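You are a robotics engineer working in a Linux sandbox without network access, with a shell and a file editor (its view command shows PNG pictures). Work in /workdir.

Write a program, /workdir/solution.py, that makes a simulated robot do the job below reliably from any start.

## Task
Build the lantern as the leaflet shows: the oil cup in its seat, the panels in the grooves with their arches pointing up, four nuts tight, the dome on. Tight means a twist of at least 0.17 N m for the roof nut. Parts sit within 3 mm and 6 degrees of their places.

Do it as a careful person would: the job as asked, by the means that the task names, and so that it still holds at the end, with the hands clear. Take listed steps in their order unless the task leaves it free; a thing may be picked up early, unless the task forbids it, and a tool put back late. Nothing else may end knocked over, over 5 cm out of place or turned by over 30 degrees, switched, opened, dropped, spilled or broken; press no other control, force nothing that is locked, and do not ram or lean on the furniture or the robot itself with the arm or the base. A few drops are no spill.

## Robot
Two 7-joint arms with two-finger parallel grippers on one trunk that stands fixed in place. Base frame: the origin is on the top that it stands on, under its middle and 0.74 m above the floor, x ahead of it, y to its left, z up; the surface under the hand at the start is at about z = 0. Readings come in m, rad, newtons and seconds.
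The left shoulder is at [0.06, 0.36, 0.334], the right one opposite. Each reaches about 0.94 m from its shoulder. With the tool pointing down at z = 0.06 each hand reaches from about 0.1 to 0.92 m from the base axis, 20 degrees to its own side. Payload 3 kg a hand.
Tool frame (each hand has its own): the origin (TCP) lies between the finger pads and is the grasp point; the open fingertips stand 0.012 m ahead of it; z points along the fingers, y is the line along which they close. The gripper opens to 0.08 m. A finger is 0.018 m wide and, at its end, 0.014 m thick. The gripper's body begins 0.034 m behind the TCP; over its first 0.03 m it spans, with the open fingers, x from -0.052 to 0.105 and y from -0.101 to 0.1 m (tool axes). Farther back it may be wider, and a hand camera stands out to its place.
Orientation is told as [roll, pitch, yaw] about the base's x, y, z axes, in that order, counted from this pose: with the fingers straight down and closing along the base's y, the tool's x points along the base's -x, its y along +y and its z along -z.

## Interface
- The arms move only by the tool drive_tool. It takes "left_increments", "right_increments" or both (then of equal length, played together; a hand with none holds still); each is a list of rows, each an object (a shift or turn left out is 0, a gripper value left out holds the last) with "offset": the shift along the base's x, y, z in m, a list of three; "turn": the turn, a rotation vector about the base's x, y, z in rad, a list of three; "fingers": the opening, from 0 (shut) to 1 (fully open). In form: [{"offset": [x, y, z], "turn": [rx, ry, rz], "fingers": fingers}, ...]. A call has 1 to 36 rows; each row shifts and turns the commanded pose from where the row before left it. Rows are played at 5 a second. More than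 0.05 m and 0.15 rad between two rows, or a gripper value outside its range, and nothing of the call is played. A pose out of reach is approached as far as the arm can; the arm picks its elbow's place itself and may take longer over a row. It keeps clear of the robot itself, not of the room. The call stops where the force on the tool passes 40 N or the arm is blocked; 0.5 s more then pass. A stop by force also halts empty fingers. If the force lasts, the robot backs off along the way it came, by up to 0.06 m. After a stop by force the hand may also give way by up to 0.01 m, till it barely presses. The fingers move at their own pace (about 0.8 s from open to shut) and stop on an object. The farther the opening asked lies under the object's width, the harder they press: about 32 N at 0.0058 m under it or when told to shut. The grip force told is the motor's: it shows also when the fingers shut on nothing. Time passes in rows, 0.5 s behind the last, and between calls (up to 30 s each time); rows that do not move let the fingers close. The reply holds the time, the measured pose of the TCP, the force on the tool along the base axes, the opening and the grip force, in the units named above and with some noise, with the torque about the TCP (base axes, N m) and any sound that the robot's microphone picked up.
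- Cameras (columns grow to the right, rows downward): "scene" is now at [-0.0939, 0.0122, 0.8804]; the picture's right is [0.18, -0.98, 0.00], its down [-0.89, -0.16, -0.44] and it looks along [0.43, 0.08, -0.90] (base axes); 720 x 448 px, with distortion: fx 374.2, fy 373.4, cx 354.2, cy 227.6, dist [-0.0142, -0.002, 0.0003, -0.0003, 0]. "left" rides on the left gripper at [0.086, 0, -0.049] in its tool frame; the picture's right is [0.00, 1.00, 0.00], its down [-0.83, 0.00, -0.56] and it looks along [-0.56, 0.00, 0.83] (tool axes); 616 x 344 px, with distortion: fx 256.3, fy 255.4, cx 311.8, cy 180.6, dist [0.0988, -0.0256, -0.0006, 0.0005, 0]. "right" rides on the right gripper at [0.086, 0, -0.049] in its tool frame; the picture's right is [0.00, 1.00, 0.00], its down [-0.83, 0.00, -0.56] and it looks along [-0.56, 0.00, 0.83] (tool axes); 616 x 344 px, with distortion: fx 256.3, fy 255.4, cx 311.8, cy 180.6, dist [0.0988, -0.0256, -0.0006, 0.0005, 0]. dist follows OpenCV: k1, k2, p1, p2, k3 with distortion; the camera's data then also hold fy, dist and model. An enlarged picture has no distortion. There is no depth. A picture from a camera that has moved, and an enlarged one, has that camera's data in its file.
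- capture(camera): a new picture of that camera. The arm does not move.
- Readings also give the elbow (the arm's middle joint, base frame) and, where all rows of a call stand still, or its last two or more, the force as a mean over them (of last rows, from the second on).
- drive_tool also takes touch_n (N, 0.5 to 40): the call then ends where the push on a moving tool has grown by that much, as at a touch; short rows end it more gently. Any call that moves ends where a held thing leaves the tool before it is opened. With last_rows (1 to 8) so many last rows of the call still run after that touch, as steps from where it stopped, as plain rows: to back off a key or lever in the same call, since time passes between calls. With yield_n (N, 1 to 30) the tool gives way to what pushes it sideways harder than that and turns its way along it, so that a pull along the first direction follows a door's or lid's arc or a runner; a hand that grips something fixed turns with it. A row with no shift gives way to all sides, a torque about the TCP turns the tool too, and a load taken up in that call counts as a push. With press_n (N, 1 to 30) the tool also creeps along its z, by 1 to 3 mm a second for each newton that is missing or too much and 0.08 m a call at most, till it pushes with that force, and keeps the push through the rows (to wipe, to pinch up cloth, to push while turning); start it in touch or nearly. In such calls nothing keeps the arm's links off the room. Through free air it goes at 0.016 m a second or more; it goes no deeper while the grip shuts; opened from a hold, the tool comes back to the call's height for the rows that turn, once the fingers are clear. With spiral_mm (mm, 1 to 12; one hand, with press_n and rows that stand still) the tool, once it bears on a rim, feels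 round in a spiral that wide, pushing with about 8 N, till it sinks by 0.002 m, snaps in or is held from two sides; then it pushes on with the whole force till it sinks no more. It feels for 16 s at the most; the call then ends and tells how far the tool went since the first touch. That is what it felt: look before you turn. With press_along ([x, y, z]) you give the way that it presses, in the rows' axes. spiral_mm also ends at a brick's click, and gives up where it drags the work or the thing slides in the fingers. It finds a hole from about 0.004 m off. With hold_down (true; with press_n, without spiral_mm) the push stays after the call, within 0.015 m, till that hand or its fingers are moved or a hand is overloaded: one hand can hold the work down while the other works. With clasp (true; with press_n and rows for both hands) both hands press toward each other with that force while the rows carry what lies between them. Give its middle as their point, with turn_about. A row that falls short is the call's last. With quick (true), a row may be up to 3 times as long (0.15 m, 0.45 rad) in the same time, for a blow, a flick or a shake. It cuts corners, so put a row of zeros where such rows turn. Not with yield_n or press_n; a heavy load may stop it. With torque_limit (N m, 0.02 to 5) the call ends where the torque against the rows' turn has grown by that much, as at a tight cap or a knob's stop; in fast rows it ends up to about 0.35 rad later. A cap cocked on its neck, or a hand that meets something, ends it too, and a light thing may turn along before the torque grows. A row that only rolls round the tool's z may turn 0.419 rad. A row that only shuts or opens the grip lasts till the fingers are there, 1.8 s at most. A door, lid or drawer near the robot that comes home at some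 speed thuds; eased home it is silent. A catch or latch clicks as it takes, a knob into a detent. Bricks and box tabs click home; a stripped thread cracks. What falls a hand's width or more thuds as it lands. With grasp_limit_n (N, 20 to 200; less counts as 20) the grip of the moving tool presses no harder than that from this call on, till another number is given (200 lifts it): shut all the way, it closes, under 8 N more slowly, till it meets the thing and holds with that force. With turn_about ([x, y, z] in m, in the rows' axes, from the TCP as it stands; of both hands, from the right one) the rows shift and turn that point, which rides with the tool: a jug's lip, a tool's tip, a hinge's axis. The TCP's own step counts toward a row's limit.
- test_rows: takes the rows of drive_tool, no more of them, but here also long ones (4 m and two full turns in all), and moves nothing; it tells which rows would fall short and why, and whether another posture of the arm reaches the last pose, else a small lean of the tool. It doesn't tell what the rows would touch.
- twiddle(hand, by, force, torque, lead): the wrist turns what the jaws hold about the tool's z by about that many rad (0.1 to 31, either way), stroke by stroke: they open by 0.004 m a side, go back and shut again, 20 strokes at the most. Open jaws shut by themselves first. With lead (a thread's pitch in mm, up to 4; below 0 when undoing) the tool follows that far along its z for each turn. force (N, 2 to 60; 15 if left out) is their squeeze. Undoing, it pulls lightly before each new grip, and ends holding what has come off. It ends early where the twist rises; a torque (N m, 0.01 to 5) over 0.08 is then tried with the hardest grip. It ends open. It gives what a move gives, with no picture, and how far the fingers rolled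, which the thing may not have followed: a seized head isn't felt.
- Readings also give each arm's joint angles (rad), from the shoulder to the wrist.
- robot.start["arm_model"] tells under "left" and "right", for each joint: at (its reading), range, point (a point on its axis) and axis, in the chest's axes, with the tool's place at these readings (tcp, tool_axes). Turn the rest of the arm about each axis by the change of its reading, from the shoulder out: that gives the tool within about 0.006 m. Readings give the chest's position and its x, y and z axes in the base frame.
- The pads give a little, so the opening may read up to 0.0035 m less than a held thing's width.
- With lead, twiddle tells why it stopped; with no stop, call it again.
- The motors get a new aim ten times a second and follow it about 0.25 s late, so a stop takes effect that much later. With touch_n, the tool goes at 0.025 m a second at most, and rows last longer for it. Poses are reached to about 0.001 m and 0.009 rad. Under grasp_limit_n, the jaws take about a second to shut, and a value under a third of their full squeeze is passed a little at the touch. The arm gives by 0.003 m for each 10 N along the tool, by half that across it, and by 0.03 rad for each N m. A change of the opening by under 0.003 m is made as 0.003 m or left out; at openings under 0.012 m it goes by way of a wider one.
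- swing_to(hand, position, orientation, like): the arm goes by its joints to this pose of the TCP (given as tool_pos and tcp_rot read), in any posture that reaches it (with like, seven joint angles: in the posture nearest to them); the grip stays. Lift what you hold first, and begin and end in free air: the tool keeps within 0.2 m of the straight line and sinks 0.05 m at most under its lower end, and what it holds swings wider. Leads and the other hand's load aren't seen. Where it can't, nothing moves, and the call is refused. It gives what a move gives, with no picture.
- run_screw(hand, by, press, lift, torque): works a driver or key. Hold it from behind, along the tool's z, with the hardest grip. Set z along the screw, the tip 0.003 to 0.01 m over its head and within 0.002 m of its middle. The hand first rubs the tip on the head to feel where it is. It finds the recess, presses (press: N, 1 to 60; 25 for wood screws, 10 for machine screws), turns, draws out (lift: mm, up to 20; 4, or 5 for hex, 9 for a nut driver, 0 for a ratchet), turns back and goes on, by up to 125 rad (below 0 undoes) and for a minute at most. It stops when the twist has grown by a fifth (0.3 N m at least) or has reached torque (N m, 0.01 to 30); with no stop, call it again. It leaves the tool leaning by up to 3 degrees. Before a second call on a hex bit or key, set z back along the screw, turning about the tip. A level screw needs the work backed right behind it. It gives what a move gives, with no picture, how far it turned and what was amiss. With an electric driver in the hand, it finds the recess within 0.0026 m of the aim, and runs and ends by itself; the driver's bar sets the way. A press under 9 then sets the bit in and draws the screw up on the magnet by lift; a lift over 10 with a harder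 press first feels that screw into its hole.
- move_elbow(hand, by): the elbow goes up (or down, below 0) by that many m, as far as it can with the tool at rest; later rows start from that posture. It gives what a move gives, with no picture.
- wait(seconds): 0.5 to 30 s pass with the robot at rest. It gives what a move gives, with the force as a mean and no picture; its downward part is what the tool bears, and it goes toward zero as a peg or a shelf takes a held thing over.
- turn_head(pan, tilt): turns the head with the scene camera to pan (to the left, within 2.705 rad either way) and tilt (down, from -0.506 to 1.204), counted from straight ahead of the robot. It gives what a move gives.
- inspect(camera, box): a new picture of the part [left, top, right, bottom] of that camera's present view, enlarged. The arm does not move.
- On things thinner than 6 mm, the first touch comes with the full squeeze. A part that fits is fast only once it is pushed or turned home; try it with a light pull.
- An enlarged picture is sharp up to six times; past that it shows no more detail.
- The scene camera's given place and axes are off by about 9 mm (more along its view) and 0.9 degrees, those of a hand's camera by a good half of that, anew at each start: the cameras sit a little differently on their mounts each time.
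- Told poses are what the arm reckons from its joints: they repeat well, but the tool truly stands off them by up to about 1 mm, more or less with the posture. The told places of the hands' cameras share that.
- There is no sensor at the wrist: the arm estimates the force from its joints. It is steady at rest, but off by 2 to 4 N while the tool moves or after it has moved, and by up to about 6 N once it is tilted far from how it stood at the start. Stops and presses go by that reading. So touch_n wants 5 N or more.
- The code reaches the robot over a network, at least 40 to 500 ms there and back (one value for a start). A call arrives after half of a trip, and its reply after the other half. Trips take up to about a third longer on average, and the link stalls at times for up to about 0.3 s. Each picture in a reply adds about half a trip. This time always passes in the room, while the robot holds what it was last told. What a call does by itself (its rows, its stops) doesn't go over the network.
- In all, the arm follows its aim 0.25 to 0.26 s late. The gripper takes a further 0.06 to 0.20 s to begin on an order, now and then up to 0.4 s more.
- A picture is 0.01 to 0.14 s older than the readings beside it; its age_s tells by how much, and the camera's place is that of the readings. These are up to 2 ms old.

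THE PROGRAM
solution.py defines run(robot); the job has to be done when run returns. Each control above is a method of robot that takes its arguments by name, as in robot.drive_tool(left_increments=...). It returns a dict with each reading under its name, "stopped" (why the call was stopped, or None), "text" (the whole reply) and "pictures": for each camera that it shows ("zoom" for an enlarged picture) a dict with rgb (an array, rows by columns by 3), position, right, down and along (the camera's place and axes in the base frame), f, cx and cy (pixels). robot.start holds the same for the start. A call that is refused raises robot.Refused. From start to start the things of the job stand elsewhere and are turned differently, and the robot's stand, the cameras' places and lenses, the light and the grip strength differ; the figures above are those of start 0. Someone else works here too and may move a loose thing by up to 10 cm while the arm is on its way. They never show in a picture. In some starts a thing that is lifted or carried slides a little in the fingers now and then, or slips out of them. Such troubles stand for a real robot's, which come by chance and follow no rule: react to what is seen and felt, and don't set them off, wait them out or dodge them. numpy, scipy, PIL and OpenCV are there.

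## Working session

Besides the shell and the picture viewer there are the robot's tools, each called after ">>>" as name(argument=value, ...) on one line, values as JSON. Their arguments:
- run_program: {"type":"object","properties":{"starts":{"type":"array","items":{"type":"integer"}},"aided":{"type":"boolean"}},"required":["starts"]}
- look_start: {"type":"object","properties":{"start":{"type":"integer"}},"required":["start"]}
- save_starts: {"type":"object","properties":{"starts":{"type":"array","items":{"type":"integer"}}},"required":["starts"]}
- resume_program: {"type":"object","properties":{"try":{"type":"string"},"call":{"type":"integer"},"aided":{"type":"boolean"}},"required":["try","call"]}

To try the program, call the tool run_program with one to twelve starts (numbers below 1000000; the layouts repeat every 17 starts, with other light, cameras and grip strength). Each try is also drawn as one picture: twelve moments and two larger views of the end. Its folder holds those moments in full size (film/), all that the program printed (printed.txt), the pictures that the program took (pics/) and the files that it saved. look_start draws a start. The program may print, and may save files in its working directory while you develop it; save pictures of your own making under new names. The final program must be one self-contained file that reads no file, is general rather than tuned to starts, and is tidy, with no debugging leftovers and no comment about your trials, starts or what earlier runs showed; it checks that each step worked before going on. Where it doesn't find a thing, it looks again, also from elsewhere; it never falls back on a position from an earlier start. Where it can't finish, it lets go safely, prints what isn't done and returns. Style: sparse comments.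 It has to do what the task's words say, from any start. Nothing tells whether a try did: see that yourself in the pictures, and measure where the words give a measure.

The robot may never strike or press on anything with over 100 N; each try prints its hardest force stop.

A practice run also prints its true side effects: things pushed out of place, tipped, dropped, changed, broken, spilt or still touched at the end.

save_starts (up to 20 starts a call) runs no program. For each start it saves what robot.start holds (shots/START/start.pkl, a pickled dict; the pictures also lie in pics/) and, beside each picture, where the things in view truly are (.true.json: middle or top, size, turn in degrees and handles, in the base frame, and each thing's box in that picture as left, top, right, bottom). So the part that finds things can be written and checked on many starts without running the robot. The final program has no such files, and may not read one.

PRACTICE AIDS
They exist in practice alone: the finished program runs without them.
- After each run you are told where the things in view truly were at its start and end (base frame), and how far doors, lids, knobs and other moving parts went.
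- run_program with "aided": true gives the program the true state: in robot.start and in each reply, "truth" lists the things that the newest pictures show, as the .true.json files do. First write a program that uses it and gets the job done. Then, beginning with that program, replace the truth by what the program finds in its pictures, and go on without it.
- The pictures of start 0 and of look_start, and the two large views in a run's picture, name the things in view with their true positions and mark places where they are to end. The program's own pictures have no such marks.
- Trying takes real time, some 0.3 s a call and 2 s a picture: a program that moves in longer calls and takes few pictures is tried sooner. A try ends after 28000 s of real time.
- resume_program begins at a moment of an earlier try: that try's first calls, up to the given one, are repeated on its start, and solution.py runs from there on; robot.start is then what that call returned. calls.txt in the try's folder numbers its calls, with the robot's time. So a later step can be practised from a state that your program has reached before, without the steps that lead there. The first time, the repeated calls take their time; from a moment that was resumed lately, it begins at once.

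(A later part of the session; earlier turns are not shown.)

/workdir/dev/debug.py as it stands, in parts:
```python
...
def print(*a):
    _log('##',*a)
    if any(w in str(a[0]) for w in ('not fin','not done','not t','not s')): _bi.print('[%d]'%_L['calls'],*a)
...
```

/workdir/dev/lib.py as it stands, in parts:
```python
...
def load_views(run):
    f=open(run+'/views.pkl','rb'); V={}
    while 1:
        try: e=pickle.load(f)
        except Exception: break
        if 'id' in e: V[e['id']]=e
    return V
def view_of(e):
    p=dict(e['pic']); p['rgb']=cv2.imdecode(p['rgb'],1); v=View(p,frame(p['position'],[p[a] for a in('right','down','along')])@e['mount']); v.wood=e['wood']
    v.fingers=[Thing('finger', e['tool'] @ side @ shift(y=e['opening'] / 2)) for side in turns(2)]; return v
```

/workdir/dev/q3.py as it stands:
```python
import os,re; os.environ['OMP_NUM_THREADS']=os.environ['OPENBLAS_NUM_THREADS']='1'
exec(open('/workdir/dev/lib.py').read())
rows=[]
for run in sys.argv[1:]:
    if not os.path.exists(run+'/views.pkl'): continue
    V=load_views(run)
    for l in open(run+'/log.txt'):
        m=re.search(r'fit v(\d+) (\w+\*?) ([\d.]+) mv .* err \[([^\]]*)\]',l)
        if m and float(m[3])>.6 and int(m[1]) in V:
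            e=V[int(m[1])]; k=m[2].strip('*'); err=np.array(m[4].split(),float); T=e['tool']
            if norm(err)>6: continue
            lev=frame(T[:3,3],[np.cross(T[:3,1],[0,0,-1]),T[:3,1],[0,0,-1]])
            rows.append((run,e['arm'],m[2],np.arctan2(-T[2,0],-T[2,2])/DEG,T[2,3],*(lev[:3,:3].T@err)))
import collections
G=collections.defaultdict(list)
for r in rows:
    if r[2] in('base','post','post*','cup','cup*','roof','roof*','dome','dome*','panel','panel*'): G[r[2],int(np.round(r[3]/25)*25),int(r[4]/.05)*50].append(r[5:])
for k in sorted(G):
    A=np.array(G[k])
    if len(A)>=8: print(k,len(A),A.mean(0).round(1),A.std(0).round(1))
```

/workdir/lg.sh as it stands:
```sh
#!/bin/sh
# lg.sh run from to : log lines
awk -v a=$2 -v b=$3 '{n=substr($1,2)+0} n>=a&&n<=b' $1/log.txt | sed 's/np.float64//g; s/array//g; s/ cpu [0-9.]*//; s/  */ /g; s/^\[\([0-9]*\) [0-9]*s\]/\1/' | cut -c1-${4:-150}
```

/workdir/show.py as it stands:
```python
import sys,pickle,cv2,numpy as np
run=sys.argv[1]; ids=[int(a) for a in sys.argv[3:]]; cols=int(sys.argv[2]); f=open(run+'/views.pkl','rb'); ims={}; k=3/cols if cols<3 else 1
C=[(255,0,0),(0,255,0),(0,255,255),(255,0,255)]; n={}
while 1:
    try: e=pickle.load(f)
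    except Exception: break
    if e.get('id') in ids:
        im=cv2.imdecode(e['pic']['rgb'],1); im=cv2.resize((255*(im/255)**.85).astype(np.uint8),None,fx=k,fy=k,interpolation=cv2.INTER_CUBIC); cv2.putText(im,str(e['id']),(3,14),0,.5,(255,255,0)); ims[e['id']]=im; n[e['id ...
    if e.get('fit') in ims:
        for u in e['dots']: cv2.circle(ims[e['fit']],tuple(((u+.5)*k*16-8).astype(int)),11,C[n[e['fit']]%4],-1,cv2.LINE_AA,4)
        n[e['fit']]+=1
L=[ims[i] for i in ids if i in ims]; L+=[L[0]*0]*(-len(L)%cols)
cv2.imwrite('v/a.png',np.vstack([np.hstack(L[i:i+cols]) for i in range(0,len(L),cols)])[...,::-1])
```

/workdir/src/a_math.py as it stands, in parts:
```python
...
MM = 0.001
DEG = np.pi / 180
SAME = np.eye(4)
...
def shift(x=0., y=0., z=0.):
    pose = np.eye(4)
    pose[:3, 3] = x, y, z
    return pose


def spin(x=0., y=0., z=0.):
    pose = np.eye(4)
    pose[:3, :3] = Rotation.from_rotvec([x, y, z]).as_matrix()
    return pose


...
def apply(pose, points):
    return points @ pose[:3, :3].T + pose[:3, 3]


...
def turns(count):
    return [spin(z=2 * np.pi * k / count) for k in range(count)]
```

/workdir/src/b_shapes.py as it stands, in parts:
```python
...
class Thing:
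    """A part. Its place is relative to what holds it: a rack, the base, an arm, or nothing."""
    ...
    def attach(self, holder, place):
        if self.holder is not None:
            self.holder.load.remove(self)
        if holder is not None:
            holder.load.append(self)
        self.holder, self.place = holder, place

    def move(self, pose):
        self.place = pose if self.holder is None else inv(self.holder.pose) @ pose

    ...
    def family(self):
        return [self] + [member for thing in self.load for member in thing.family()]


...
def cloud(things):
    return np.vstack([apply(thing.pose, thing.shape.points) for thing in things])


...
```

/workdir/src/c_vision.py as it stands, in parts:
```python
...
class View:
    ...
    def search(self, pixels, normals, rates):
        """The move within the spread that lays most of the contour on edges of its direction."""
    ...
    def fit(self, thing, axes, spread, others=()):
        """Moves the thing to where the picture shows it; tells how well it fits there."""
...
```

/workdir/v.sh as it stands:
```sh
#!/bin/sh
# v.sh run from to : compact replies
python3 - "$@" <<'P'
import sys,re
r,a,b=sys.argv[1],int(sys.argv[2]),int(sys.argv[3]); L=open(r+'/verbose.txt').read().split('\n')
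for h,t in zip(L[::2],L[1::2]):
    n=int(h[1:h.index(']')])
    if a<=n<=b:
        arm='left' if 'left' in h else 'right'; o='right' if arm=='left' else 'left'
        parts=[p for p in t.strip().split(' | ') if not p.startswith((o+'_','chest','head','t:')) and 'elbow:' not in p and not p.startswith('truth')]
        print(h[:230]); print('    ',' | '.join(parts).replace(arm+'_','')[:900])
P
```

View /workdir/v/a.png

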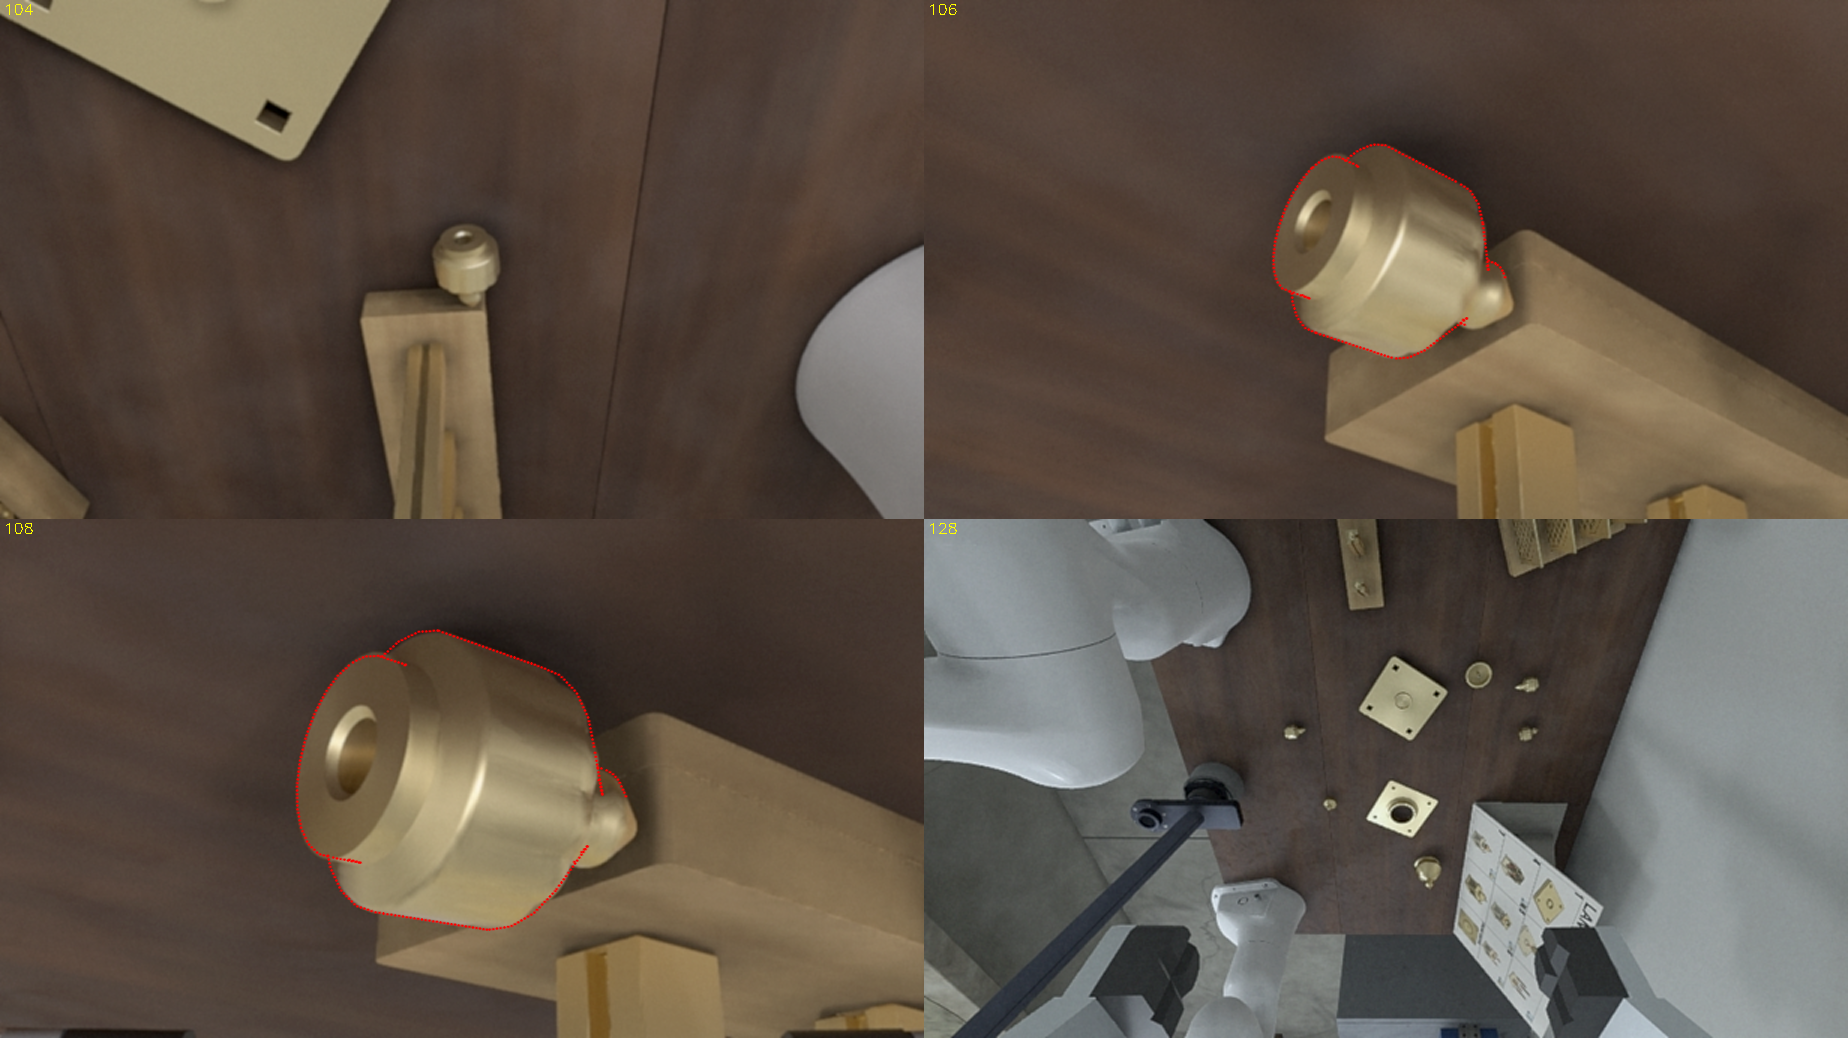

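```bash
cd /workdir && for r in runs/03[6-9]_* runs/041_*; do echo -n "$(basename $r):$(grep -c '## post felt' $r/log.txt)/$(grep -c '## panel felt\|panel does not' $r/log.txt) "; done; echo; ./lg.sh runs/041_start74 280 345 | cut -c1-170 | grep -v "merit" | head -70; ./v.sh runs/041_start74 302 306 | cut -c1-420
```

```text
036_start15:0/0 037_start52:0/0 037_start53:0/0 037_start54:1/0 037_start55:0/0 037_start57:1/0 037_start59:0/0 038_start53:0/0 039_start60:0/0 039_start61:0/0 039_start62:1/0 039_start63:0/0 039_start64:0/0 039_start65:0/0 039_start66:0/0 039_start67:2/0 041_start64:3/0 041_start68:1/0 041_start69:2/0 041_start70:0/0 041_start71:0/0 041_start72:0/0 041_start73:0/0 041_start74:1/0 
282 ## cup left [ 0.2 -0.7 -0.7] [-0.8 -0.2 0.5]
282 release left cup base 
286 fit v286 base 0.71 mv [-0.3 0.5 -0. ] [ 0. 0. -0.4] err [1.2 0. 0. ] 0.0 tilt 0.0/0
286 fit v286 cup 0.71 mv [ 0.4 -0.8 0. ] [ 0. 0. -0.] err [ 1.5 -0.8 0. ] 0.0 tilt 0.0/0
286 fit v286 cup 0.24 mv [ 0. -0.1 -4.5] [ 0. 0. -0.] err [ 1.2 -0.1 2.5] 0.0 tilt 0.0/0
286 choose ('post', 0.81, 'left', ([-1.08, -0.34, -0.13, 2.68, 0.09, 0.98, -2.62]), 'pinch 0 tilt 12')
286 approach post 
289 fit v289 post rack 0.85 mv [-0.9 0.4 0. ] [0. 0. 0.1] 
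291 fit v291 post 0.79 mv [ 0.4 -0.5 0. ] [-0.3 -0.1 0.2] err [-0. 0.6 -0.5] -0.0 tilt 0.4/0
291 take post 
298 insert left post 
299 fit v299 post* 0.61 mv [-0.1 -0.3 0. ] [-0.2 0.2 -0. ] err [ 0.2 0.2 20. ] 0.0 tilt 0.2/1
299 fit v299 post* 0.58 mv [-0. 0. 0.3] [-0. 0. -0.] err [ 0.2 0.4 17.3] 0.0 tilt 0.1/1
299 fit v299 post* 0.61 mv [-0.1 -0.3 0. ] [-0.1 0.1 -0. ] err [ 0.2 0.2 17.3] 0.0 tilt 0.2/1
299 fit v299 post* 0.56 mv [ 0. -0. -4.5] [-0. 0. -0.] err [0.2 0.4 4.5] 0.0 tilt 0.1/1
299 fit v299 post* 0.60 mv [-0.2 -0.6 0. ] [-0.3 0.2 0. ] err [0.2 0. 4.5] 0.1 tilt 0.3/1
299 fit v299 post* 0.61 mv [-0.8 -1.2 -0. ] [-0. 0. -0.] err [-0.6 -0.8 20. ] 0.0 tilt 0.1/1
299 fit v299 post* 0.63 mv [-0. -0. 0.] [ 0. 0.1 -0. ] err [-0.6 -0.9 20. ] 0.0 tilt 0.0/1
299 fit v299 base 0.82 mv [-0.3 1.1 0. ] [ 0. 0. -0.1] err [0.8 1.1 0. ] -0.1 tilt 0.0/0
301 fit v301 post* 0.68 mv [-0.1 -1.2 0. ] [-0.8 -0. -0. ] err [ 0.5 0.7 20.5] 0.1 tilt 1.1/1
301 fit v301 post* 0.53 mv [-0. 0. -2.9] [-0. -0. 0.] err [ 0.7 1.1 14.6] 0.1 tilt 0.3/1
301 fit v301 post* 0.68 mv [ 0.1 -1. 0. ] [-0.6 -0.1 -0. ] err [ 0.6 0.8 14.7] 0.1 tilt 0.9/1
301 fit v301 post* 0.50 mv [-0. -0. -4.] [-0. -0. 0.] err [0.7 1.1 5.5] 0.1 tilt 0.3/1
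301 fit v301 post* 0.65 mv [-0.3 -1.6 0. ] [-0.9 0.1 0. ] err [0.5 0.4 5.5] 0.1 tilt 1.2/1
301 fit v301 post* 0.55 mv [-0.9 -1.4 -0. ] [-0. -0. 0.] err [-0.2 -0.3 20.5] 0.1 tilt 0.3/1
301 fit v301 post* 0.73 mv [ 0.2 -0.7 0. ] [-0.5 -0.3 -0. ] err [-0.3 -0.5 20.5] 0.1 tilt 0.8/1
301 fit v301 base 0.79 mv [-0.1 0.4 -0. ] [ 0. 0. -0.] err [0.7 1.5 0. ] -0.1 tilt 0.0/0
302 fit v302 post* 0.75 mv [-0. -1.1 0. ] [-0.7 -0. -0. ] err [ 0.4 0.4 19.5] 0.1 tilt 1.6/1
302 fit v302 base 0.56 mv [-0.1 0.2 0. ] [0. 0. 0.2] err [0.7 1.7 0. ] 0.0 tilt 0.0/0
305 STOP drive_tool stopped in row 1 (left hand): the force on the tool passed its limit at 40 N (the readings are from after the stop); the commanded
305 ## trouble: stopped in row 1 (left hand): the force on the tool passed its limit at 40 N (the readings are from after the stop); the commanded pos
305 recover post
312 insert left post 
313 fit v313 post* 0.74 mv [-0.8 -0.2 0. ] [-0.1 0.4 -0. ] err [ 2.3 -1.4 17.5] 0.1 tilt 0.3/1
313 fit v313 post* 0.52 mv [ 0. 0. -0.3] [ 0. 0. -0.] err [ 2.7 -1.3 14.2] 0.1 tilt 0.5/1
313 fit v313 post* 0.76 mv [-0.8 -0.2 0. ] [-0.1 0.4 -0. ] err [ 2.3 -1.4 14.2] 0.1 tilt 0.2/1
313 fit v313 post* 0.59 mv [ 0. 0. -2.4] [ 0. 0. -0.] err [ 2.7 -1.3 4.2] 0.1 tilt 0.5/1
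313 fit v313 post* 0.73 mv [-0.5 -0.3 0. ] [-0.2 0.3 -0. ] err [ 2.4 -1.4 4.2] 0.1 tilt 0.2/1
313 fit v313 post* 0.50 mv [-1.8 1.2 -0. ] [ 0. 0. -0.] err [ 0.9 -0.1 17.5] 0.1 tilt 0.5/1
313 fit v313 post* 0.75 mv [-0.2 -0.6 -0. ] [-0.3 0.1 -0. ] err [ 0.8 -0.4 17.5] 0.1 tilt 0.3/1
313 fit v313 base 0.85 mv [ 0.7 -1.7 -0. ] [ 0. 0. -0.1] err [ 1.4 -0. 0. ] -0.0 tilt 0.0/0
315 fit v315 post* 0.63 mv [-1.3 0.9 0. ] [0.6 0.7 0. ] err [ 3. -2.2 16.2] 0.2 tilt 1.3/3
315 fit v315 post* 0.59 mv [ 0. 0. -0.5] [-0. -0. -0.] err [ 3.6 -2.5 12.7] 0.2 tilt 0.6/3
315 fit v315 post* 0.61 mv [0. 0.3 0. ] [ 0.3 -0.1 0. ] err [ 3.5 -2.4 12.7] 0.2 tilt 0.9/3
315 fit v315 post* 0.53 mv [ 0. 0. -3.2] [-0. -0. -0.] err [ 3.6 -2.5 2.1] 0.2 tilt 0.6/3
315 fit v315 post* 0.57 mv [-0.2 0.5 0. ] [0.3 0.1 0. ] err [ 3.5 -2.2 2.1] 0.2 tilt 0.9/3
315 fit v315 post* 0.68 mv [-2.4 1.6 -0. ] [-0. -0. -0.] err [ 1.1 -0.9 16.2] 0.2 tilt 0.6/3
315 fit v315 post* 0.71 mv [-0.6 0.3 0. ] [0.3 0.4 0. ] err [ 0.9 -0.9 16.2] 0.2 tilt 0.9/3
315 fit v315 base 0.90 mv [ 0. -0.5 0. ] [0. 0. 0.] err [ 1.5 -0.5 0. ] 0.0 tilt 0.0/0
316 fit v316 post* 0.72 mv [-1.3 0.7 0.1] [0.4 0.8 0. ] err [ 0.5 -0.5 16.3] 0.2 tilt 1.6/3
316 fit v316 base 0.83 mv [ 0. -0. 0.] [ 0. 0. -0.] err [ 1.5 -0.5 0. ] 0.0 tilt 0.0/0
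320 ## post left [-1.4 0.6 11.2] [-0.1 0.5 -0.9]
321 ## post felt [-4.7 0.6 9.1] [ 2.9 -0.1 5.8]
321 ## post left [-4.7 0.6 9.1] [ 2.9 -0.1 5.8]
325 fit v325 post* 0.85 mv [ 0.6 -0.2 -0. ] [-0.1 -0.3 0. ] err [-1.5 1.2 -2.2] -0.1 tilt 0.5/1
325 fit v325 post* 0.82 mv [0. 0. 2.3] [-0. 0. -0.] err [-1.7 1.3 -2.9] -0.1 tilt 0.2/1
325 fit v325 post* 0.83 mv [ 0.1 0.1 -0. ] [ 0.1 -0.1 0. ] err [-1.7 1.3 -2.9] -0.1 tilt 0.2/1
325 fit v325 post* 0.70 mv [0. 0. 4.2] [-0. 0. -0.] err [-1.7 1.3 -9. ] -0.1 tilt 0.2/1
325 fit v325 post* 0.75 mv [ 0.1 0.1 -0. ] [ 0.1 -0.1 0. ] err [-1.6 1.3 -9. ] -0.1 tilt 0.2/1
325 fit v325 post* 0.84 mv [ 0.5 -0.3 -0. ] [-0. 0. -0.] err [-1.2 0.9 -2.2] -0.1 tilt 0.2/1
325 fit v325 post* 0.86 mv [ 0. 0.2 -0. ] [ 0.1 -0. 0. ] err [-1.2 1. -2.2] -0.1 tilt 0.1/1
325 fit v325 base 0.89 mv [-0.4 0.3 0. ] [ 0. 0. -0.] err [ 1.1 -0.2 0. ] -0.0 tilt 0.0/0
326 fit v326 post* 0.81 mv [ 0.1 0.2 -0. ] [ 0.1 -0.1 0. ] err [-1.5 1.2 -2.2] -0.1 tilt 0.5/1
326 fit v326 base 0.86 mv [ 0. -0.1 0. ] [ 0. 0. -0.] err [ 1.1 -0.3 0. ] -0.0 tilt 0.0/0
330 ## post left [-0.6 0.1 -1.5] [-0.5 1.9 0.5]
330 release left post base 
334 fit v334 base 0.81 mv [ 0.2 0.1 -0. ] [ 0. 0. -0.1] err [ 1.3 -0.2 0. ] -0.1 tilt 0.0/0
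334 fit v334 post 0.81 mv [-0.4 0.2 0. ] [0.2 0.1 0.8] err [ 0.8 -0.3 -0.5] 0.6 tilt 0.3/0
334 fit v334 post 0.56 mv [-0.2 -0. -2.3] [ 0. 0. -0.] err [ 0.9 -0.3 4.2] -0.1 tilt 0.0/0
334 fit v334 post 0.81 mv [-0.4 0.2 0. ] [0.2 0.1 0.8] err [ 0.8 -0.3 -0.5] 0.7 tilt 0.3/0
[303] drive_tool {'left_increments': '1 rows sum [-0.1   0.15 -4.01] [ 1.49 -0.49 -0.04] []'} 
     tool_pos: [0.4556, 0.3785, 0.1134] | tcp_rot: [-0.007, -0.183, -2.152] | contact_force: [1.6, -1.4, -0.1] | wrist_torque: [0.13, 0.12, -0.05] | opening: 0.0139 | grasp_force: 19.9 | joint angles: [-0.356, 0.059, 0.279, 2.656, 0.237, 0.557, -2.438] | left joints allow a turn about the tool's z of: [1.222, -4.538]
[304] drive_tool {'left_increments': '1 rows sum [ 0.1   0.95 -4.41] [-0.07  0.05  0.44] []'} 
     tool_pos: [0.4573, 0.3805, 0.1133] | tcp_rot: [-0.004, -0.183, -2.145] | contact_force: [-0.1, -1.6, 11.7] | wrist_torque: [-0.07, 0.1, -0.17] | opening: 0.0139 | grasp_force: 20.3 | joint angles: [-0.358, 0.065, 0.278, 2.653, 0.241, 0.555, -2.438] | left joints allow a turn about the tool's z of: [1.222, -4.538]
[305] drive_tool {'left_increments': '1 rows sum [-1.6  -1.05 -7.31] [0.02 0.19 0.  ] []'} 
     tool_pos: [0.4575, 0.3807, 0.1107] | tcp_rot: [-0.005, -0.178, -2.147] | contact_force: [2.8, -0.3, -0.5] | wrist_torque: [0.02, 0.14, -0.16] | opening: 0.0139 | grasp_force: 19.9 | joint angles: [-0.356, 0.07, 0.276, 2.655, 0.229, 0.545, -2.429] | left joints allow a turn about the tool's z of: [1.222, -4.538] | stops so far: 1, the hardest at 40 N | stopped in row 1 (left hand): the force on the tool passed it
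[306] drive_tool {'left_increments': '1 rows sum [0 0 0] [0. 0. 0.] [0.0]'} 
     tool_pos: [0.4574, 0.3807, 0.1107] | tcp_rot: [-0.005, -0.176, -2.147] | contact_force: [2.2, 0.0, -1.0] | mean force: [2.36, -0.11, -0.86] | wrist_torque: [0.05, 0.13, -0.15] | opening: 0.0139 | grasp_force: 20.1 | joint angles: [-0.356, 0.07, 0.276, 2.655, 0.229, 0.545, -2.429] | left joints allow a turn about the tool's z of: [1.222, -4.538] | stops so far: 1, the hardest at 40 N
```

```bash
cd /workdir && python3 show.py runs/041_start74 2 299 301 302 325; cat slips.py | head -30; for r in runs/041_* runs/039_*; do python3 slips.py $r | cut -c1-200 | sed "s|^|$(basename $r) |"; done | head -40
```

```text
import sys,re
for r in sys.argv[1:]:
    L=open(r+'/verbose.txt').read().split('\n'); H,T=L[::2],L[1::2]; log=open(r+'/log.txt').read().split('\n')
    for k,(h,t) in enumerate(zip(H,T)):
        if 'left the tool' in t:
            n=int(h[1:h.index(']')]); arm='left' if 'left' in h else 'right'
            g=lambda t,key: re.search(arm+'_'+key+r': (\[.*?\]|\S+)',t)[1]
            kind=[l for l in log if re.match(r'\[(\d+) \d+s\] (take|fetch)',l) and int(l[1:l.index(' ')])<n][-1].split()
            print(r[5:],n,kind[3],'fetched@'+kind[0][1:],h.split()[1],'prev',g(T[k-1],'tool_pos'),g(T[k-1],'opening'),g(T[k-1],'grasp_force'),'now',g(t,'tool_pos'),g(t,'opening'),g(t,'grasp_force'),'thud' in t)
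041_start64 041_start64 79 nut fetched@73 drive_tool prev [0.2828, 0.243, 0.0375] 0.0243 19.8 now [0.2835, 0.2428, 0.0879] 0.0 14.2 False
041_start64 041_start64 428 post fetched@421 swing_to prev [0.4161, 0.1925, 0.2277] 0.0139 19.5 now [0.407, 0.1989, 0.2281] 0.0 16.0 True
041_start69 041_start69 63 nut fetched@57 drive_tool prev [0.0929, 0.1007, 0.0373] 0.0243 37.2 now [0.0926, 0.1008, 0.0882] 0.0 28.8 False
041_start69 041_start69 529 nut fetched@524 drive_tool prev [0.3009, -0.0617, 0.0199] 0.0243 36.9 now [0.3015, -0.0634, 0.0452] 0.0 28.7 False
041_start69 041_start69 614 nut fetched@607 drive_tool prev [0.2829, 0.0416, 0.0869] 0.0192 0.1 now [0.283, 0.0415, 0.0868] 0.0 21.8 False
041_start70 041_start70 588 nut fetched@583 drive_tool prev [0.559, 0.0003, 0.0207] 0.0243 31.7 now [0.5611, -0.0018, 0.0454] 0.0 23.0 False
041_start72 041_start72 163 cup fetched@155 swing_to prev [0.3746, -0.0629, 0.1195] 0.0389 27.5 now [0.3229, 0.0489, 0.1199] 0.0 20.0 False
039_start63 039_start63 55 nut fetched@48 swing_to prev [0.4433, -0.1925, 0.0883] 0.0243 33.2 now [0.4608, 0.0551, 0.0913] 0.0 23.9 False
039_start63 039_start63 188 nut fetched@182 drive_tool prev [0.4431, -0.2002, 0.0393] 0.0243 33.5 now [0.4423, -0.2005, 0.0888] 0.0 24.2 False
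039_start64 039_start64 37 nut fetched@29 swing_to prev [0.1799, -0.062, 0.066] 0.0243 19.8 now [0.1952, -0.0553, 0.0719] 0.0 15.6 False
039_start64 039_start64 192 nut fetched@186 drive_tool prev [0.2205, -0.0419, 0.0382] 0.0245 20.0 now [0.2203, -0.0423, 0.0871] 0.0 13.9 False
039_start64 039_start64 698 nut fetched@692 drive_tool prev [0.2624, 0.0416, 0.0394] 0.0112 19.8 now [0.2622, 0.0404, 0.084] 0.0 15.9 False
```

View /workdir/v/a.png

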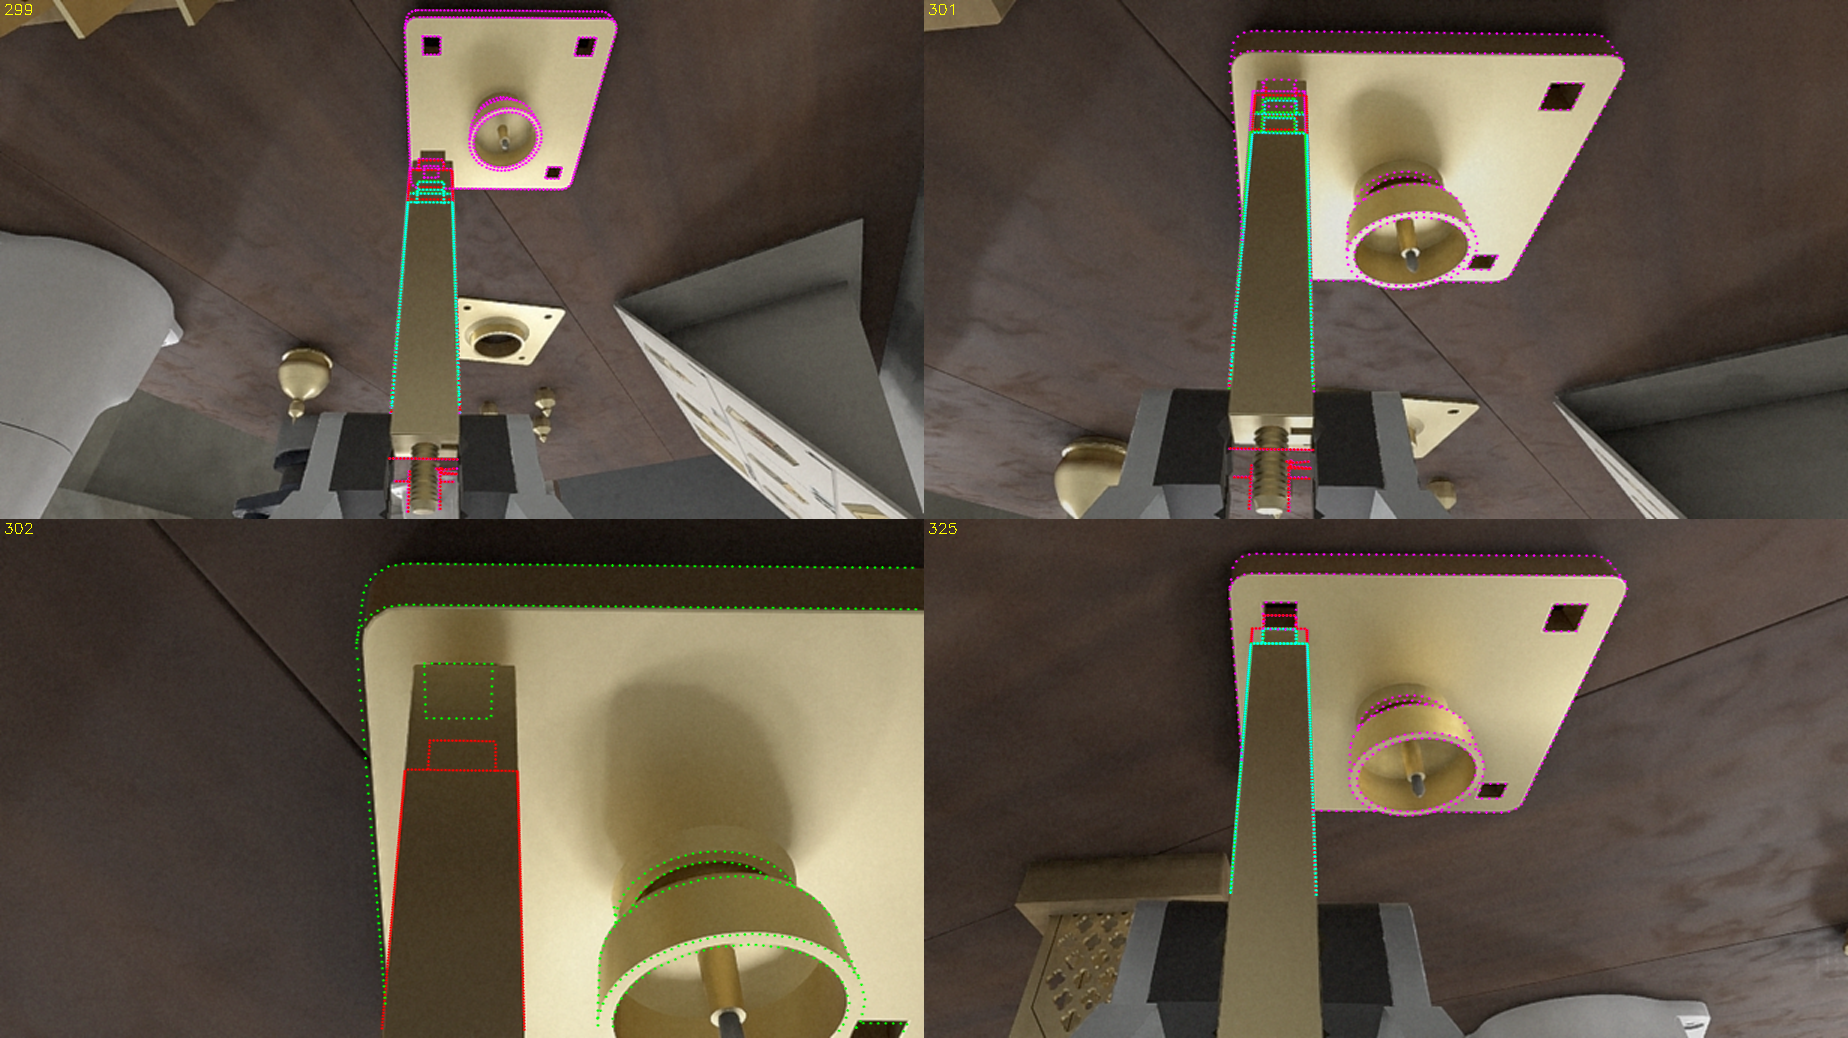

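```bash
cd /workdir && (./lg.sh runs/041_start68 266 281; ./lg.sh runs/041_start69 270 285; ./lg.sh runs/041_start69 346 360 ) | cut -c1-150 | awk '/post\*/{l=$0; next} {if(l)print l; l=""; print}' | grep -v "release\|take\|choose\|approach"; python3 dev/q3.py runs/041_start{68,69,70,71,72,73,74} | grep "post\|base"
```

```text
268 insert right post 
269 fit v269 post* 0.81 mv [ 0.1 -0. -0. ] [ 0. -0.1 -0. ] err [-0.5 0.5 -0.2] 0.2 tilt 0.1/0
269 fit v269 base 0.73 mv [-0.4 0.5 0. ] [ 0. 0. -0.4] err [-0.9 1. 0. ] 0.7 tilt 0.0/0
271 fit v271 post* 0.80 mv [ 0.2 -0.2 -0. ] [-0.1 -0.1 -0. ] err [-0.7 -0. -0.7] -0.3 tilt 0.3/0
271 fit v271 base 0.52 mv [1. 1.3 0. ] [0. 0. 0.8] err [0.1 2.3 0. ] 1.4 tilt 0.0/0
272 fit v272 post* 0.80 mv [ 0.2 -0.1 0. ] [-0.1 -0.2 -0. ] err [-0.4 0.1 -0.7] -0.3 tilt 0.3/0
272 fit v272 base 0.56 mv [ 0. -0.2 0. ] [0. 0. 0.1] err [0.1 2. 0. ] 1.6 tilt 0.0/0
276 ## post left [ 0.3 -0.3 9.1] [-0.9 0.4 -0.9]
277 ## post felt [ 0.2 -0.6 -0.6] [-3.8 6.4 7.2]
277 ## post left [ 0.2 -0.6 -0.6] [-3.8 6.4 7.2]
281 fit v281 base 0.65 mv [-0.4 -0.2 0. ] [ 0. 0. -0.8] err [-0.3 0.9 0. ] 0.8 tilt 0.0/0
281 fit v281 post 0.81 mv [0. 0.1 0. ] [-0.1 0.4 -0.4] err [-0.2 0.2 -0.5] -0.6 tilt 0.4/0
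281 fit v281 post 0.68 mv [ 0. -0. -3.1] [0. 0. 0.] err [-0.6 -0. 3.4] -0.2 tilt 0.0/0
281 fit v281 post 0.00 mv [0. 0. 0.] [0. 0. 0.] err [-1.1 2.3 -0.5] 1.8 tilt 0.0/0
281 fit v281 post 0.00 mv [0. 0. 0.] [0. 0. 0.] err [-1.1 2.3 -0.5] 1.8 tilt 0.0/0
281 fit v281 post 0.81 mv [0. 0.1 0. ] [-0.1 0.4 -0.4] err [-0.2 0.2 -0.5] -0.6 tilt 0.4/0
281 fit v281 post 0.82 mv [-0.1 0.1 0. ] [-0.1 0.5 -0.4] err [-0.2 0.2 -0.5] -0.6 tilt 0.5/0
272 insert left post 
273 fit v273 post* 0.77 mv [0.1 0. 0. ] [ 0.1 -0. -0. ] err [0.9 0.8 0.3] 0.1 tilt 0.2/1
273 fit v273 base 0.84 mv [-0. 0.3 -0. ] [ 0. 0. -0.1] err [0.1 0.6 0. ] 0.2 tilt 0.0/0
275 fit v275 post* 0.74 mv [0.1 0.2 0. ] [ 0.2 -0. 0. ] err [0.4 1.8 0.5] 0.3 tilt 0.1/1
275 fit v275 base 0.81 mv [0.4 0.5 0. ] [0. 0. 0.2] err [0.5 1.1 0. ] 0.3 tilt 0.0/0
276 fit v276 post* 0.72 mv [-0.1 -0.1 -0. ] [-0.1 0. 0. ] err [0.5 2. 0.5] 0.3 tilt 0.3/1
276 fit v276 base 0.69 mv [0.3 0.4 0. ] [0. 0. 0.1] err [0.8 1.5 0. ] 0.4 tilt 0.0/0
280 ## post left [ 0.1 0.9 10.9] [0.2 0.1 0.5]
281 STOP drive_tool stopped in row 3 (left hand): it sank and bears again, or is held from two sides; the commanded pose is now the measured one
281 ## post felt [ 0.8 -1.5 0. ] [-0.9 0.2 1.5]
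281 ## post left [ 0.8 -1.5 0. ] [-0.9 0.2 1.5]
285 fit v285 base 0.69 mv [-0.6 -0.9 0. ] [ 0. 0. -0.4] err [0.3 0.6 0. ] 0.0 tilt 0.0/0
285 fit v285 post 0.85 mv [-0.4 -0.8 0. ] [-0.7 0.6 1.3] err [ 0.4 0.3 -0.5] 1.4 tilt 0.9/0
285 fit v285 post 0.62 mv [-0. -0.1 -4.3] [ 0. 0. -0.] err [0.2 0.2 2.2] 0.0 tilt 0.0/0
285 fit v285 post 0.82 mv [-0.4 -0.8 0. ] [-0.7 0.6 1.2] err [ 0.4 0.3 -0.5] 1.3 tilt 0.9/0
285 fit v285 post 0.82 mv [-0.5 -0.8 0. ] [-0.7 0.6 1.3] err [ 0.4 0.3 -0.5] 1.3 tilt 1.0/0
347 insert left post 
348 fit v348 post* 0.92 mv [0.2 0.1 0. ] [ 0.1 -0.1 0. ] err [ 0. 0.6 -0.4] -0.3 tilt 0.2/0
348 fit v348 base 0.80 mv [-0.8 -0.2 0. ] [0. 0. 0.] err [-0.1 -0.1 0. ] 0.5 tilt 0.0/0
350 fit v350 post* 0.91 mv [ 0. 0. -0.] [0. 0. 0.] err [ 0.3 1. -0.7] 0.3 tilt 0.1/0
350 fit v350 base 0.73 mv [0.9 0.8 0. ] [ 0. 0. -0.1] err [0.8 0.7 0. ] 0.4 tilt 0.0/0
351 fit v351 post* 0.81 mv [-0.1 -0. -0.1] [0.1 0.1 0.1] err [ 0.2 -0.2 -0.7] 0.3 tilt 0.2/0
351 fit v351 base 0.75 mv [ 0.2 -0.1 0. ] [ 0. 0. -0.1] err [1. 0.5 0. ] 0.3 tilt 0.0/0
355 ## post left [0.5 0.4 9.5] [-2.5 -0.3 -0.7]
356 ## post felt [ 0.5 0.8 -0.8] [-3. -1.2 6.2]
356 ## post left [ 0.5 0.8 -0.8] [-3. -1.2 6.2]
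360 fit v360 base 0.74 mv [-1.5 -1.9 0. ] [0. 0. 0.1] err [-0.5 -0.4 0. ] 0.4 tilt 0.0/0
360 fit v360 post 0.81 mv [-0.1 0.1 0. ] [-0.3 0.3 -0.1] err [ 0. -0.4 -0.5] 0.3 tilt 0.4/0
360 fit v360 post 0.57 mv [ 0. 0.1 -6. ] [0. 0. 0.] err [-0.2 -0.7 0.5] 0.4 tilt 0.0/0
360 fit v360 post 0.78 mv [ 0. -0.2 0. ] [-0. 0.1 0.1] err [ 0.2 0.1 -0.5] 0.5 tilt 0.1/0
360 fit v360 post 0.78 mv [-0. -0.2 -0. ] [-0. 0.2 0.2] err [ 0.2 0.1 -0.5] 0.5 tilt 0.2/0
360 fit v360 post 0.80 mv [-0.3 -0.4 0. ] [-0.3 0. 0.6] err [-0.1 -0. -0.5] 1.0 tilt 0.3/0
360 fit v360 post 0.81 mv [-0.2 -0.4 0. ] [-0.3 -0. 0.6] err [-0. -0.1 -0.5] 0.9 tilt 0.3/0
360 fit v360 post 0.81 mv [-0. -0.1 0. ] [-0.4 0.3 -0.5] err [ 0.2 0.2 -0.5] -0.1 tilt 0.5/0
360 fit v360 post 0.81 mv [ 0. -0.2 0. ] [-0.5 0.3 -0.5] err [ 0.2 0.2 -0.5] -0.1 tilt 0.5/0
360 fit v360 post 0.81 mv [-0.1 0.1 0. ] [-0.3 0.3 -0.1] err [ 0. -0.4 -0.5] 0.3 tilt 0.4/0
360 fit v360 post 0.80 mv [-0.2 0. 0. ] [-0.3 0.4 -0.1] err [-0. -0.4 -0.5] 0.3 tilt 0.5/0
('base', -25, 100) 12 [ 1. -0.  0.] [0.2 0.5 0. ]
('base', -25, 150) 8 [ 0.5 -0.1 -0. ] [0.5 0.4 0. ]
('base', -25, 200) 10 [ 0.6 -0.2 -0. ] [0.3 0.4 0. ]
('base', 0, 50) 10 [ 0.8  0.2 -0. ] [0.7 0.7 0. ]
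('base', 0, 100) 76 [ 0.6 -0.1 -0. ] [0.7 0.6 0. ]
('base', 0, 150) 84 [ 0.6 -0.   0. ] [0.8 0.7 0. ]
('base', 0, 200) 101 [ 0.7 -0.1  0. ] [0.8 0.5 0. ]
('base', 0, 250) 28 [ 0.6 -0.1  0. ] [0.9 0.5 0. ]
('post', -50, 150) 8 [-0.1  0.4  0.6] [0.1 0.  0.4]
('post', -25, 150) 60 [ 0.6 -0.1  0.5] [0.6 0.5 0.2]
('post', -25, 200) 16 [ 0.8 -0.2  0.5] [0.5 0.3 0. ]
('post', 0, 100) 20 [ 0.9 -0.1  0.5] [0.8 0.3 0. ]
('post', 0, 150) 142 [ 0.6 -0.   0.2] [0.7 0.6 1.2]
('post', 0, 200) 186 [ 0.6 -0.1  0.5] [0.7 0.5 0. ]
('post', 25, 150) 15 [1.7 0.5 0.3] [1.6 0.5 0.7]
('post', 25, 200) 20 [-0.1  0.5  0.5] [0.4 0.7 0. ]
('post*', -25, 100) 42 [1.  0.1 0.2] [0.5 0.5 0.5]
('post*', -25, 200) 35 [ 0.8  0.1 -0.2] [0.4 0.4 0.7]
('post*', 0, 100) 125 [ 0.8 -0.   0.5] [1.  0.5 1.5]
('post*', 0, 200) 98 [ 1.  -0.   0.3] [0.7 0.6 1. ]
```

```bash
cd /workdir && python3 - <<'EOF'
import re,glob,numpy as np
S={'post':[],'panel':[]};R={'post':[],'panel':[]}
for f in sorted(glob.glob('runs/03[4-9]_*/log.txt')+glob.glob('runs/041_*/log.txt')):
    L=open(f).read().split('\n')
    for k,l in enumerate(L[:-3]):
        m=re.search(r'approach (post|panel)',l)
        if m and ' rack ' in L[k+1] and 'fit' in L[k+2]:
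            R[m[1]].append(float(re.search(r'rack ([\d.]+)',L[k+1])[1])); S[m[1]].append(float(re.search(r'fit v\d+ \w+ ([\d.]+)',L[k+2])[1]))
for k in S: print(k,len(S[k]),np.sort(S[k])[:14],np.median(S[k]),'rack',np.sort(R[k])[:10])
EOF
```

```text
post 116 [0.18 0.31 0.48 0.58 0.61 0.61 0.62 0.65 0.65 0.65 0.66 0.66 0.66 0.67] 0.73 rack [0.46 0.55 0.61 0.62 0.63 0.64 0.67 0.67 0.68 0.68]
panel 107 [0.31 0.54 0.56 0.58 0.59 0.6  0.6  0.6  0.61 0.61 0.61 0.61 0.63 0.63] 0.77 rack [0.43 0.44 0.46 0.46 0.56 0.58 0.58 0.58 0.59 0.59]
```

```bash
cd /workdir && cat > dev/r1.py <<'EOF'
import os; os.environ['OMP_NUM_THREADS']=os.environ['OPENBLAS_NUM_THREADS']='1'
exec(open('/workdir/dev/lib.py').read())
run=sys.argv[1]; V=load_views(run)
for i in map(int,sys.argv[2:]):
    e=V[i]; v=view_of(e); rack=Thing('post rack',[P for k,P,h in e['state'] if k=='post rack'][0])
    here=[P for k,P,h in e['state'] if k=='post' and h=='post rack']
    for p in list(rack.load):
        if not any(norm((p.pose-P)[:2,3])<.02 for P in here): p.attach(None,SAME)
    s=v.fit(rack,shift(*cloud([rack]).mean(0)),[.014,.014,0,0,0,.17],[]); print(i,'rack %.2f'%s)
    for p in rack.load:
        seat=p.pose; t=time.time(); out=[]
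        for mode in 'CD':
            tried=[]
            if mode=='C':
                for play in(.015,.25):
                    p.move(seat); s=v.fit(p,seat,[.002,.002,0,play,play,.1],rack.family())
                    if play>.1: s=v.fit(p,p.pose,[.001,.001,0,.03,.03,.1],rack.family())
                    tried.append((s-.1*(play>.1),p.pose))
            else:
                for lean in [SAME]+[spin(*side[:3,0]*.21) for side in turns(8)]:
                    p.move(seat@lean); tried.append((v.fit(p,p.pose,[.002,.002,0,.04,.04,.1],rack.family())-.1*(lean is not SAME),p.pose))
            s,P=max(tried,key=lambda x:x[0]); c=apply(P,np.array([0,0,.0575])); u=min([u for u in e['truth'] if u['name']=='grooved post'],key=lambda u:norm(c-u['centre']))
            out.append('%s up %.2f best %.2f tilt %.0f/%d err %s'%(mode,tried[0][0],s,np.arccos(min(1,P[2,2]))/DEG,u['tilt'],((c-u['centre'])/MM).round(1)))
        p.move(P); print('  ',' | '.join(out),'%.1fs'%(time.time()-t))
EOF
python3 dev/r1.py runs/041_start64 254 256 509 511; ./lg.sh runs/041_start70 0 900 | grep "post rack" | cut -c1-60 | tail -4
```

```text
254 rack 0.55
   C up 0.29 best 0.29 tilt 0/12 err [  1.4 -11.1   0.5] | D up 0.28 best 0.50 tilt 11/12 err [ 5.8 -1.8 -0.4] 0.4s
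   C up 0.47 best 0.47 tilt 0/12 err [  1.4 -10.7   0.5] | D up 0.48 best 0.49 tilt 14/12 err [-2.3 25.2 -1.3] 0.4s
   C up 0.41 best 0.41 tilt 1/12 err [  1.  -11.8   0.5] | D up 0.45 best 0.51 tilt 11/12 err [ 0.  -2.  -0.5] 0.4s
   C up 0.64 best 0.75 tilt 10/12 err [-0.4 -1.5 -0.4] | D up 0.70 best 0.75 tilt 13/12 err [-0.6  0.8 -1. ] 0.5s
256 rack 0.51
   C up 0.36 best 0.49 tilt 10/12 err [ 0.1  0.5 -0.4] | D up 0.36 best 0.53 tilt 13/12 err [-0.2  3.5 -0.9] 0.7s
   C up 0.00 best 0.00 tilt 0/12 err [ 1.4 -8.2  0.5] | D up 0.00 best 0.19 tilt 12/12 err [ 7.8  1.3 -0.7] 0.3s
   C up 0.00 best 0.00 tilt 0/12 err [ 1.2 -9.4  0.5] | D up 0.00 best 0.00 tilt 0/12 err [ 1.2 -9.4  0.5] 0.1s
   C up 0.00 best 0.00 tilt 0/12 err [ 1.  -8.7  0.5] | D up 0.00 best 0.00 tilt 0/12 err [ 1.  -8.7  0.5] 0.1s
509 rack 0.47
   C up 0.23 best 0.23 tilt 0/7 err [ 0.3 -4.1 -0.5] | D up 0.25 best 0.25 tilt 2/7 err [ 0.7 -7.7 -0.6] 0.5s
   C up 0.25 best 0.25 tilt 1/12 err [ 1.  -6.7  0.5] | D up 0.31 best 0.54 tilt 11/12 err [-0.3  1.  -0.4] 0.4s
   C up 0.33 best 0.33 tilt 1/12 err [-0.6 -8.   0.5] | D up 0.36 best 0.71 tilt 12/12 err [-0.7  1.  -0.4] 0.4s
511 rack 0.38
   C up 0.16 best 0.27 tilt 7/7 err [-0.2  1.4 -0.8] | D up 0.24 best 0.24 tilt 2/7 err [-0.5  1.2 -0.5] 1.0s
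   C up 0.00 best 0.00 tilt 0/12 err [ 0.7 -7.7  0.5] | D up 0.00 best 0.06 tilt 14/12 err [  3.3 -22.1  -1.4] 0.2s
   C up 0.00 best 0.00 tilt 0/12 err [ 0.1 -7.9  0.5] | D up 0.00 best 0.00 tilt 0/12 err [ 0.1 -7.9  0.5] 0.0s
211 fit v211 post rack 0.74 mv [1.4 1.9 0. ] [ 0. 0. -0.2] 
235 fit v235 post rack 0.78 mv [-0. 0. 0.] [0. 0. 0.] 
260 fit v260 post rack 0.87 mv [-1. 1.3 0. ] [0. 0. 0.1] 
284 fit v284 post rack 0.84 mv [-1.2 -1.6 0. ] [ 0. 0. -0.] 
```

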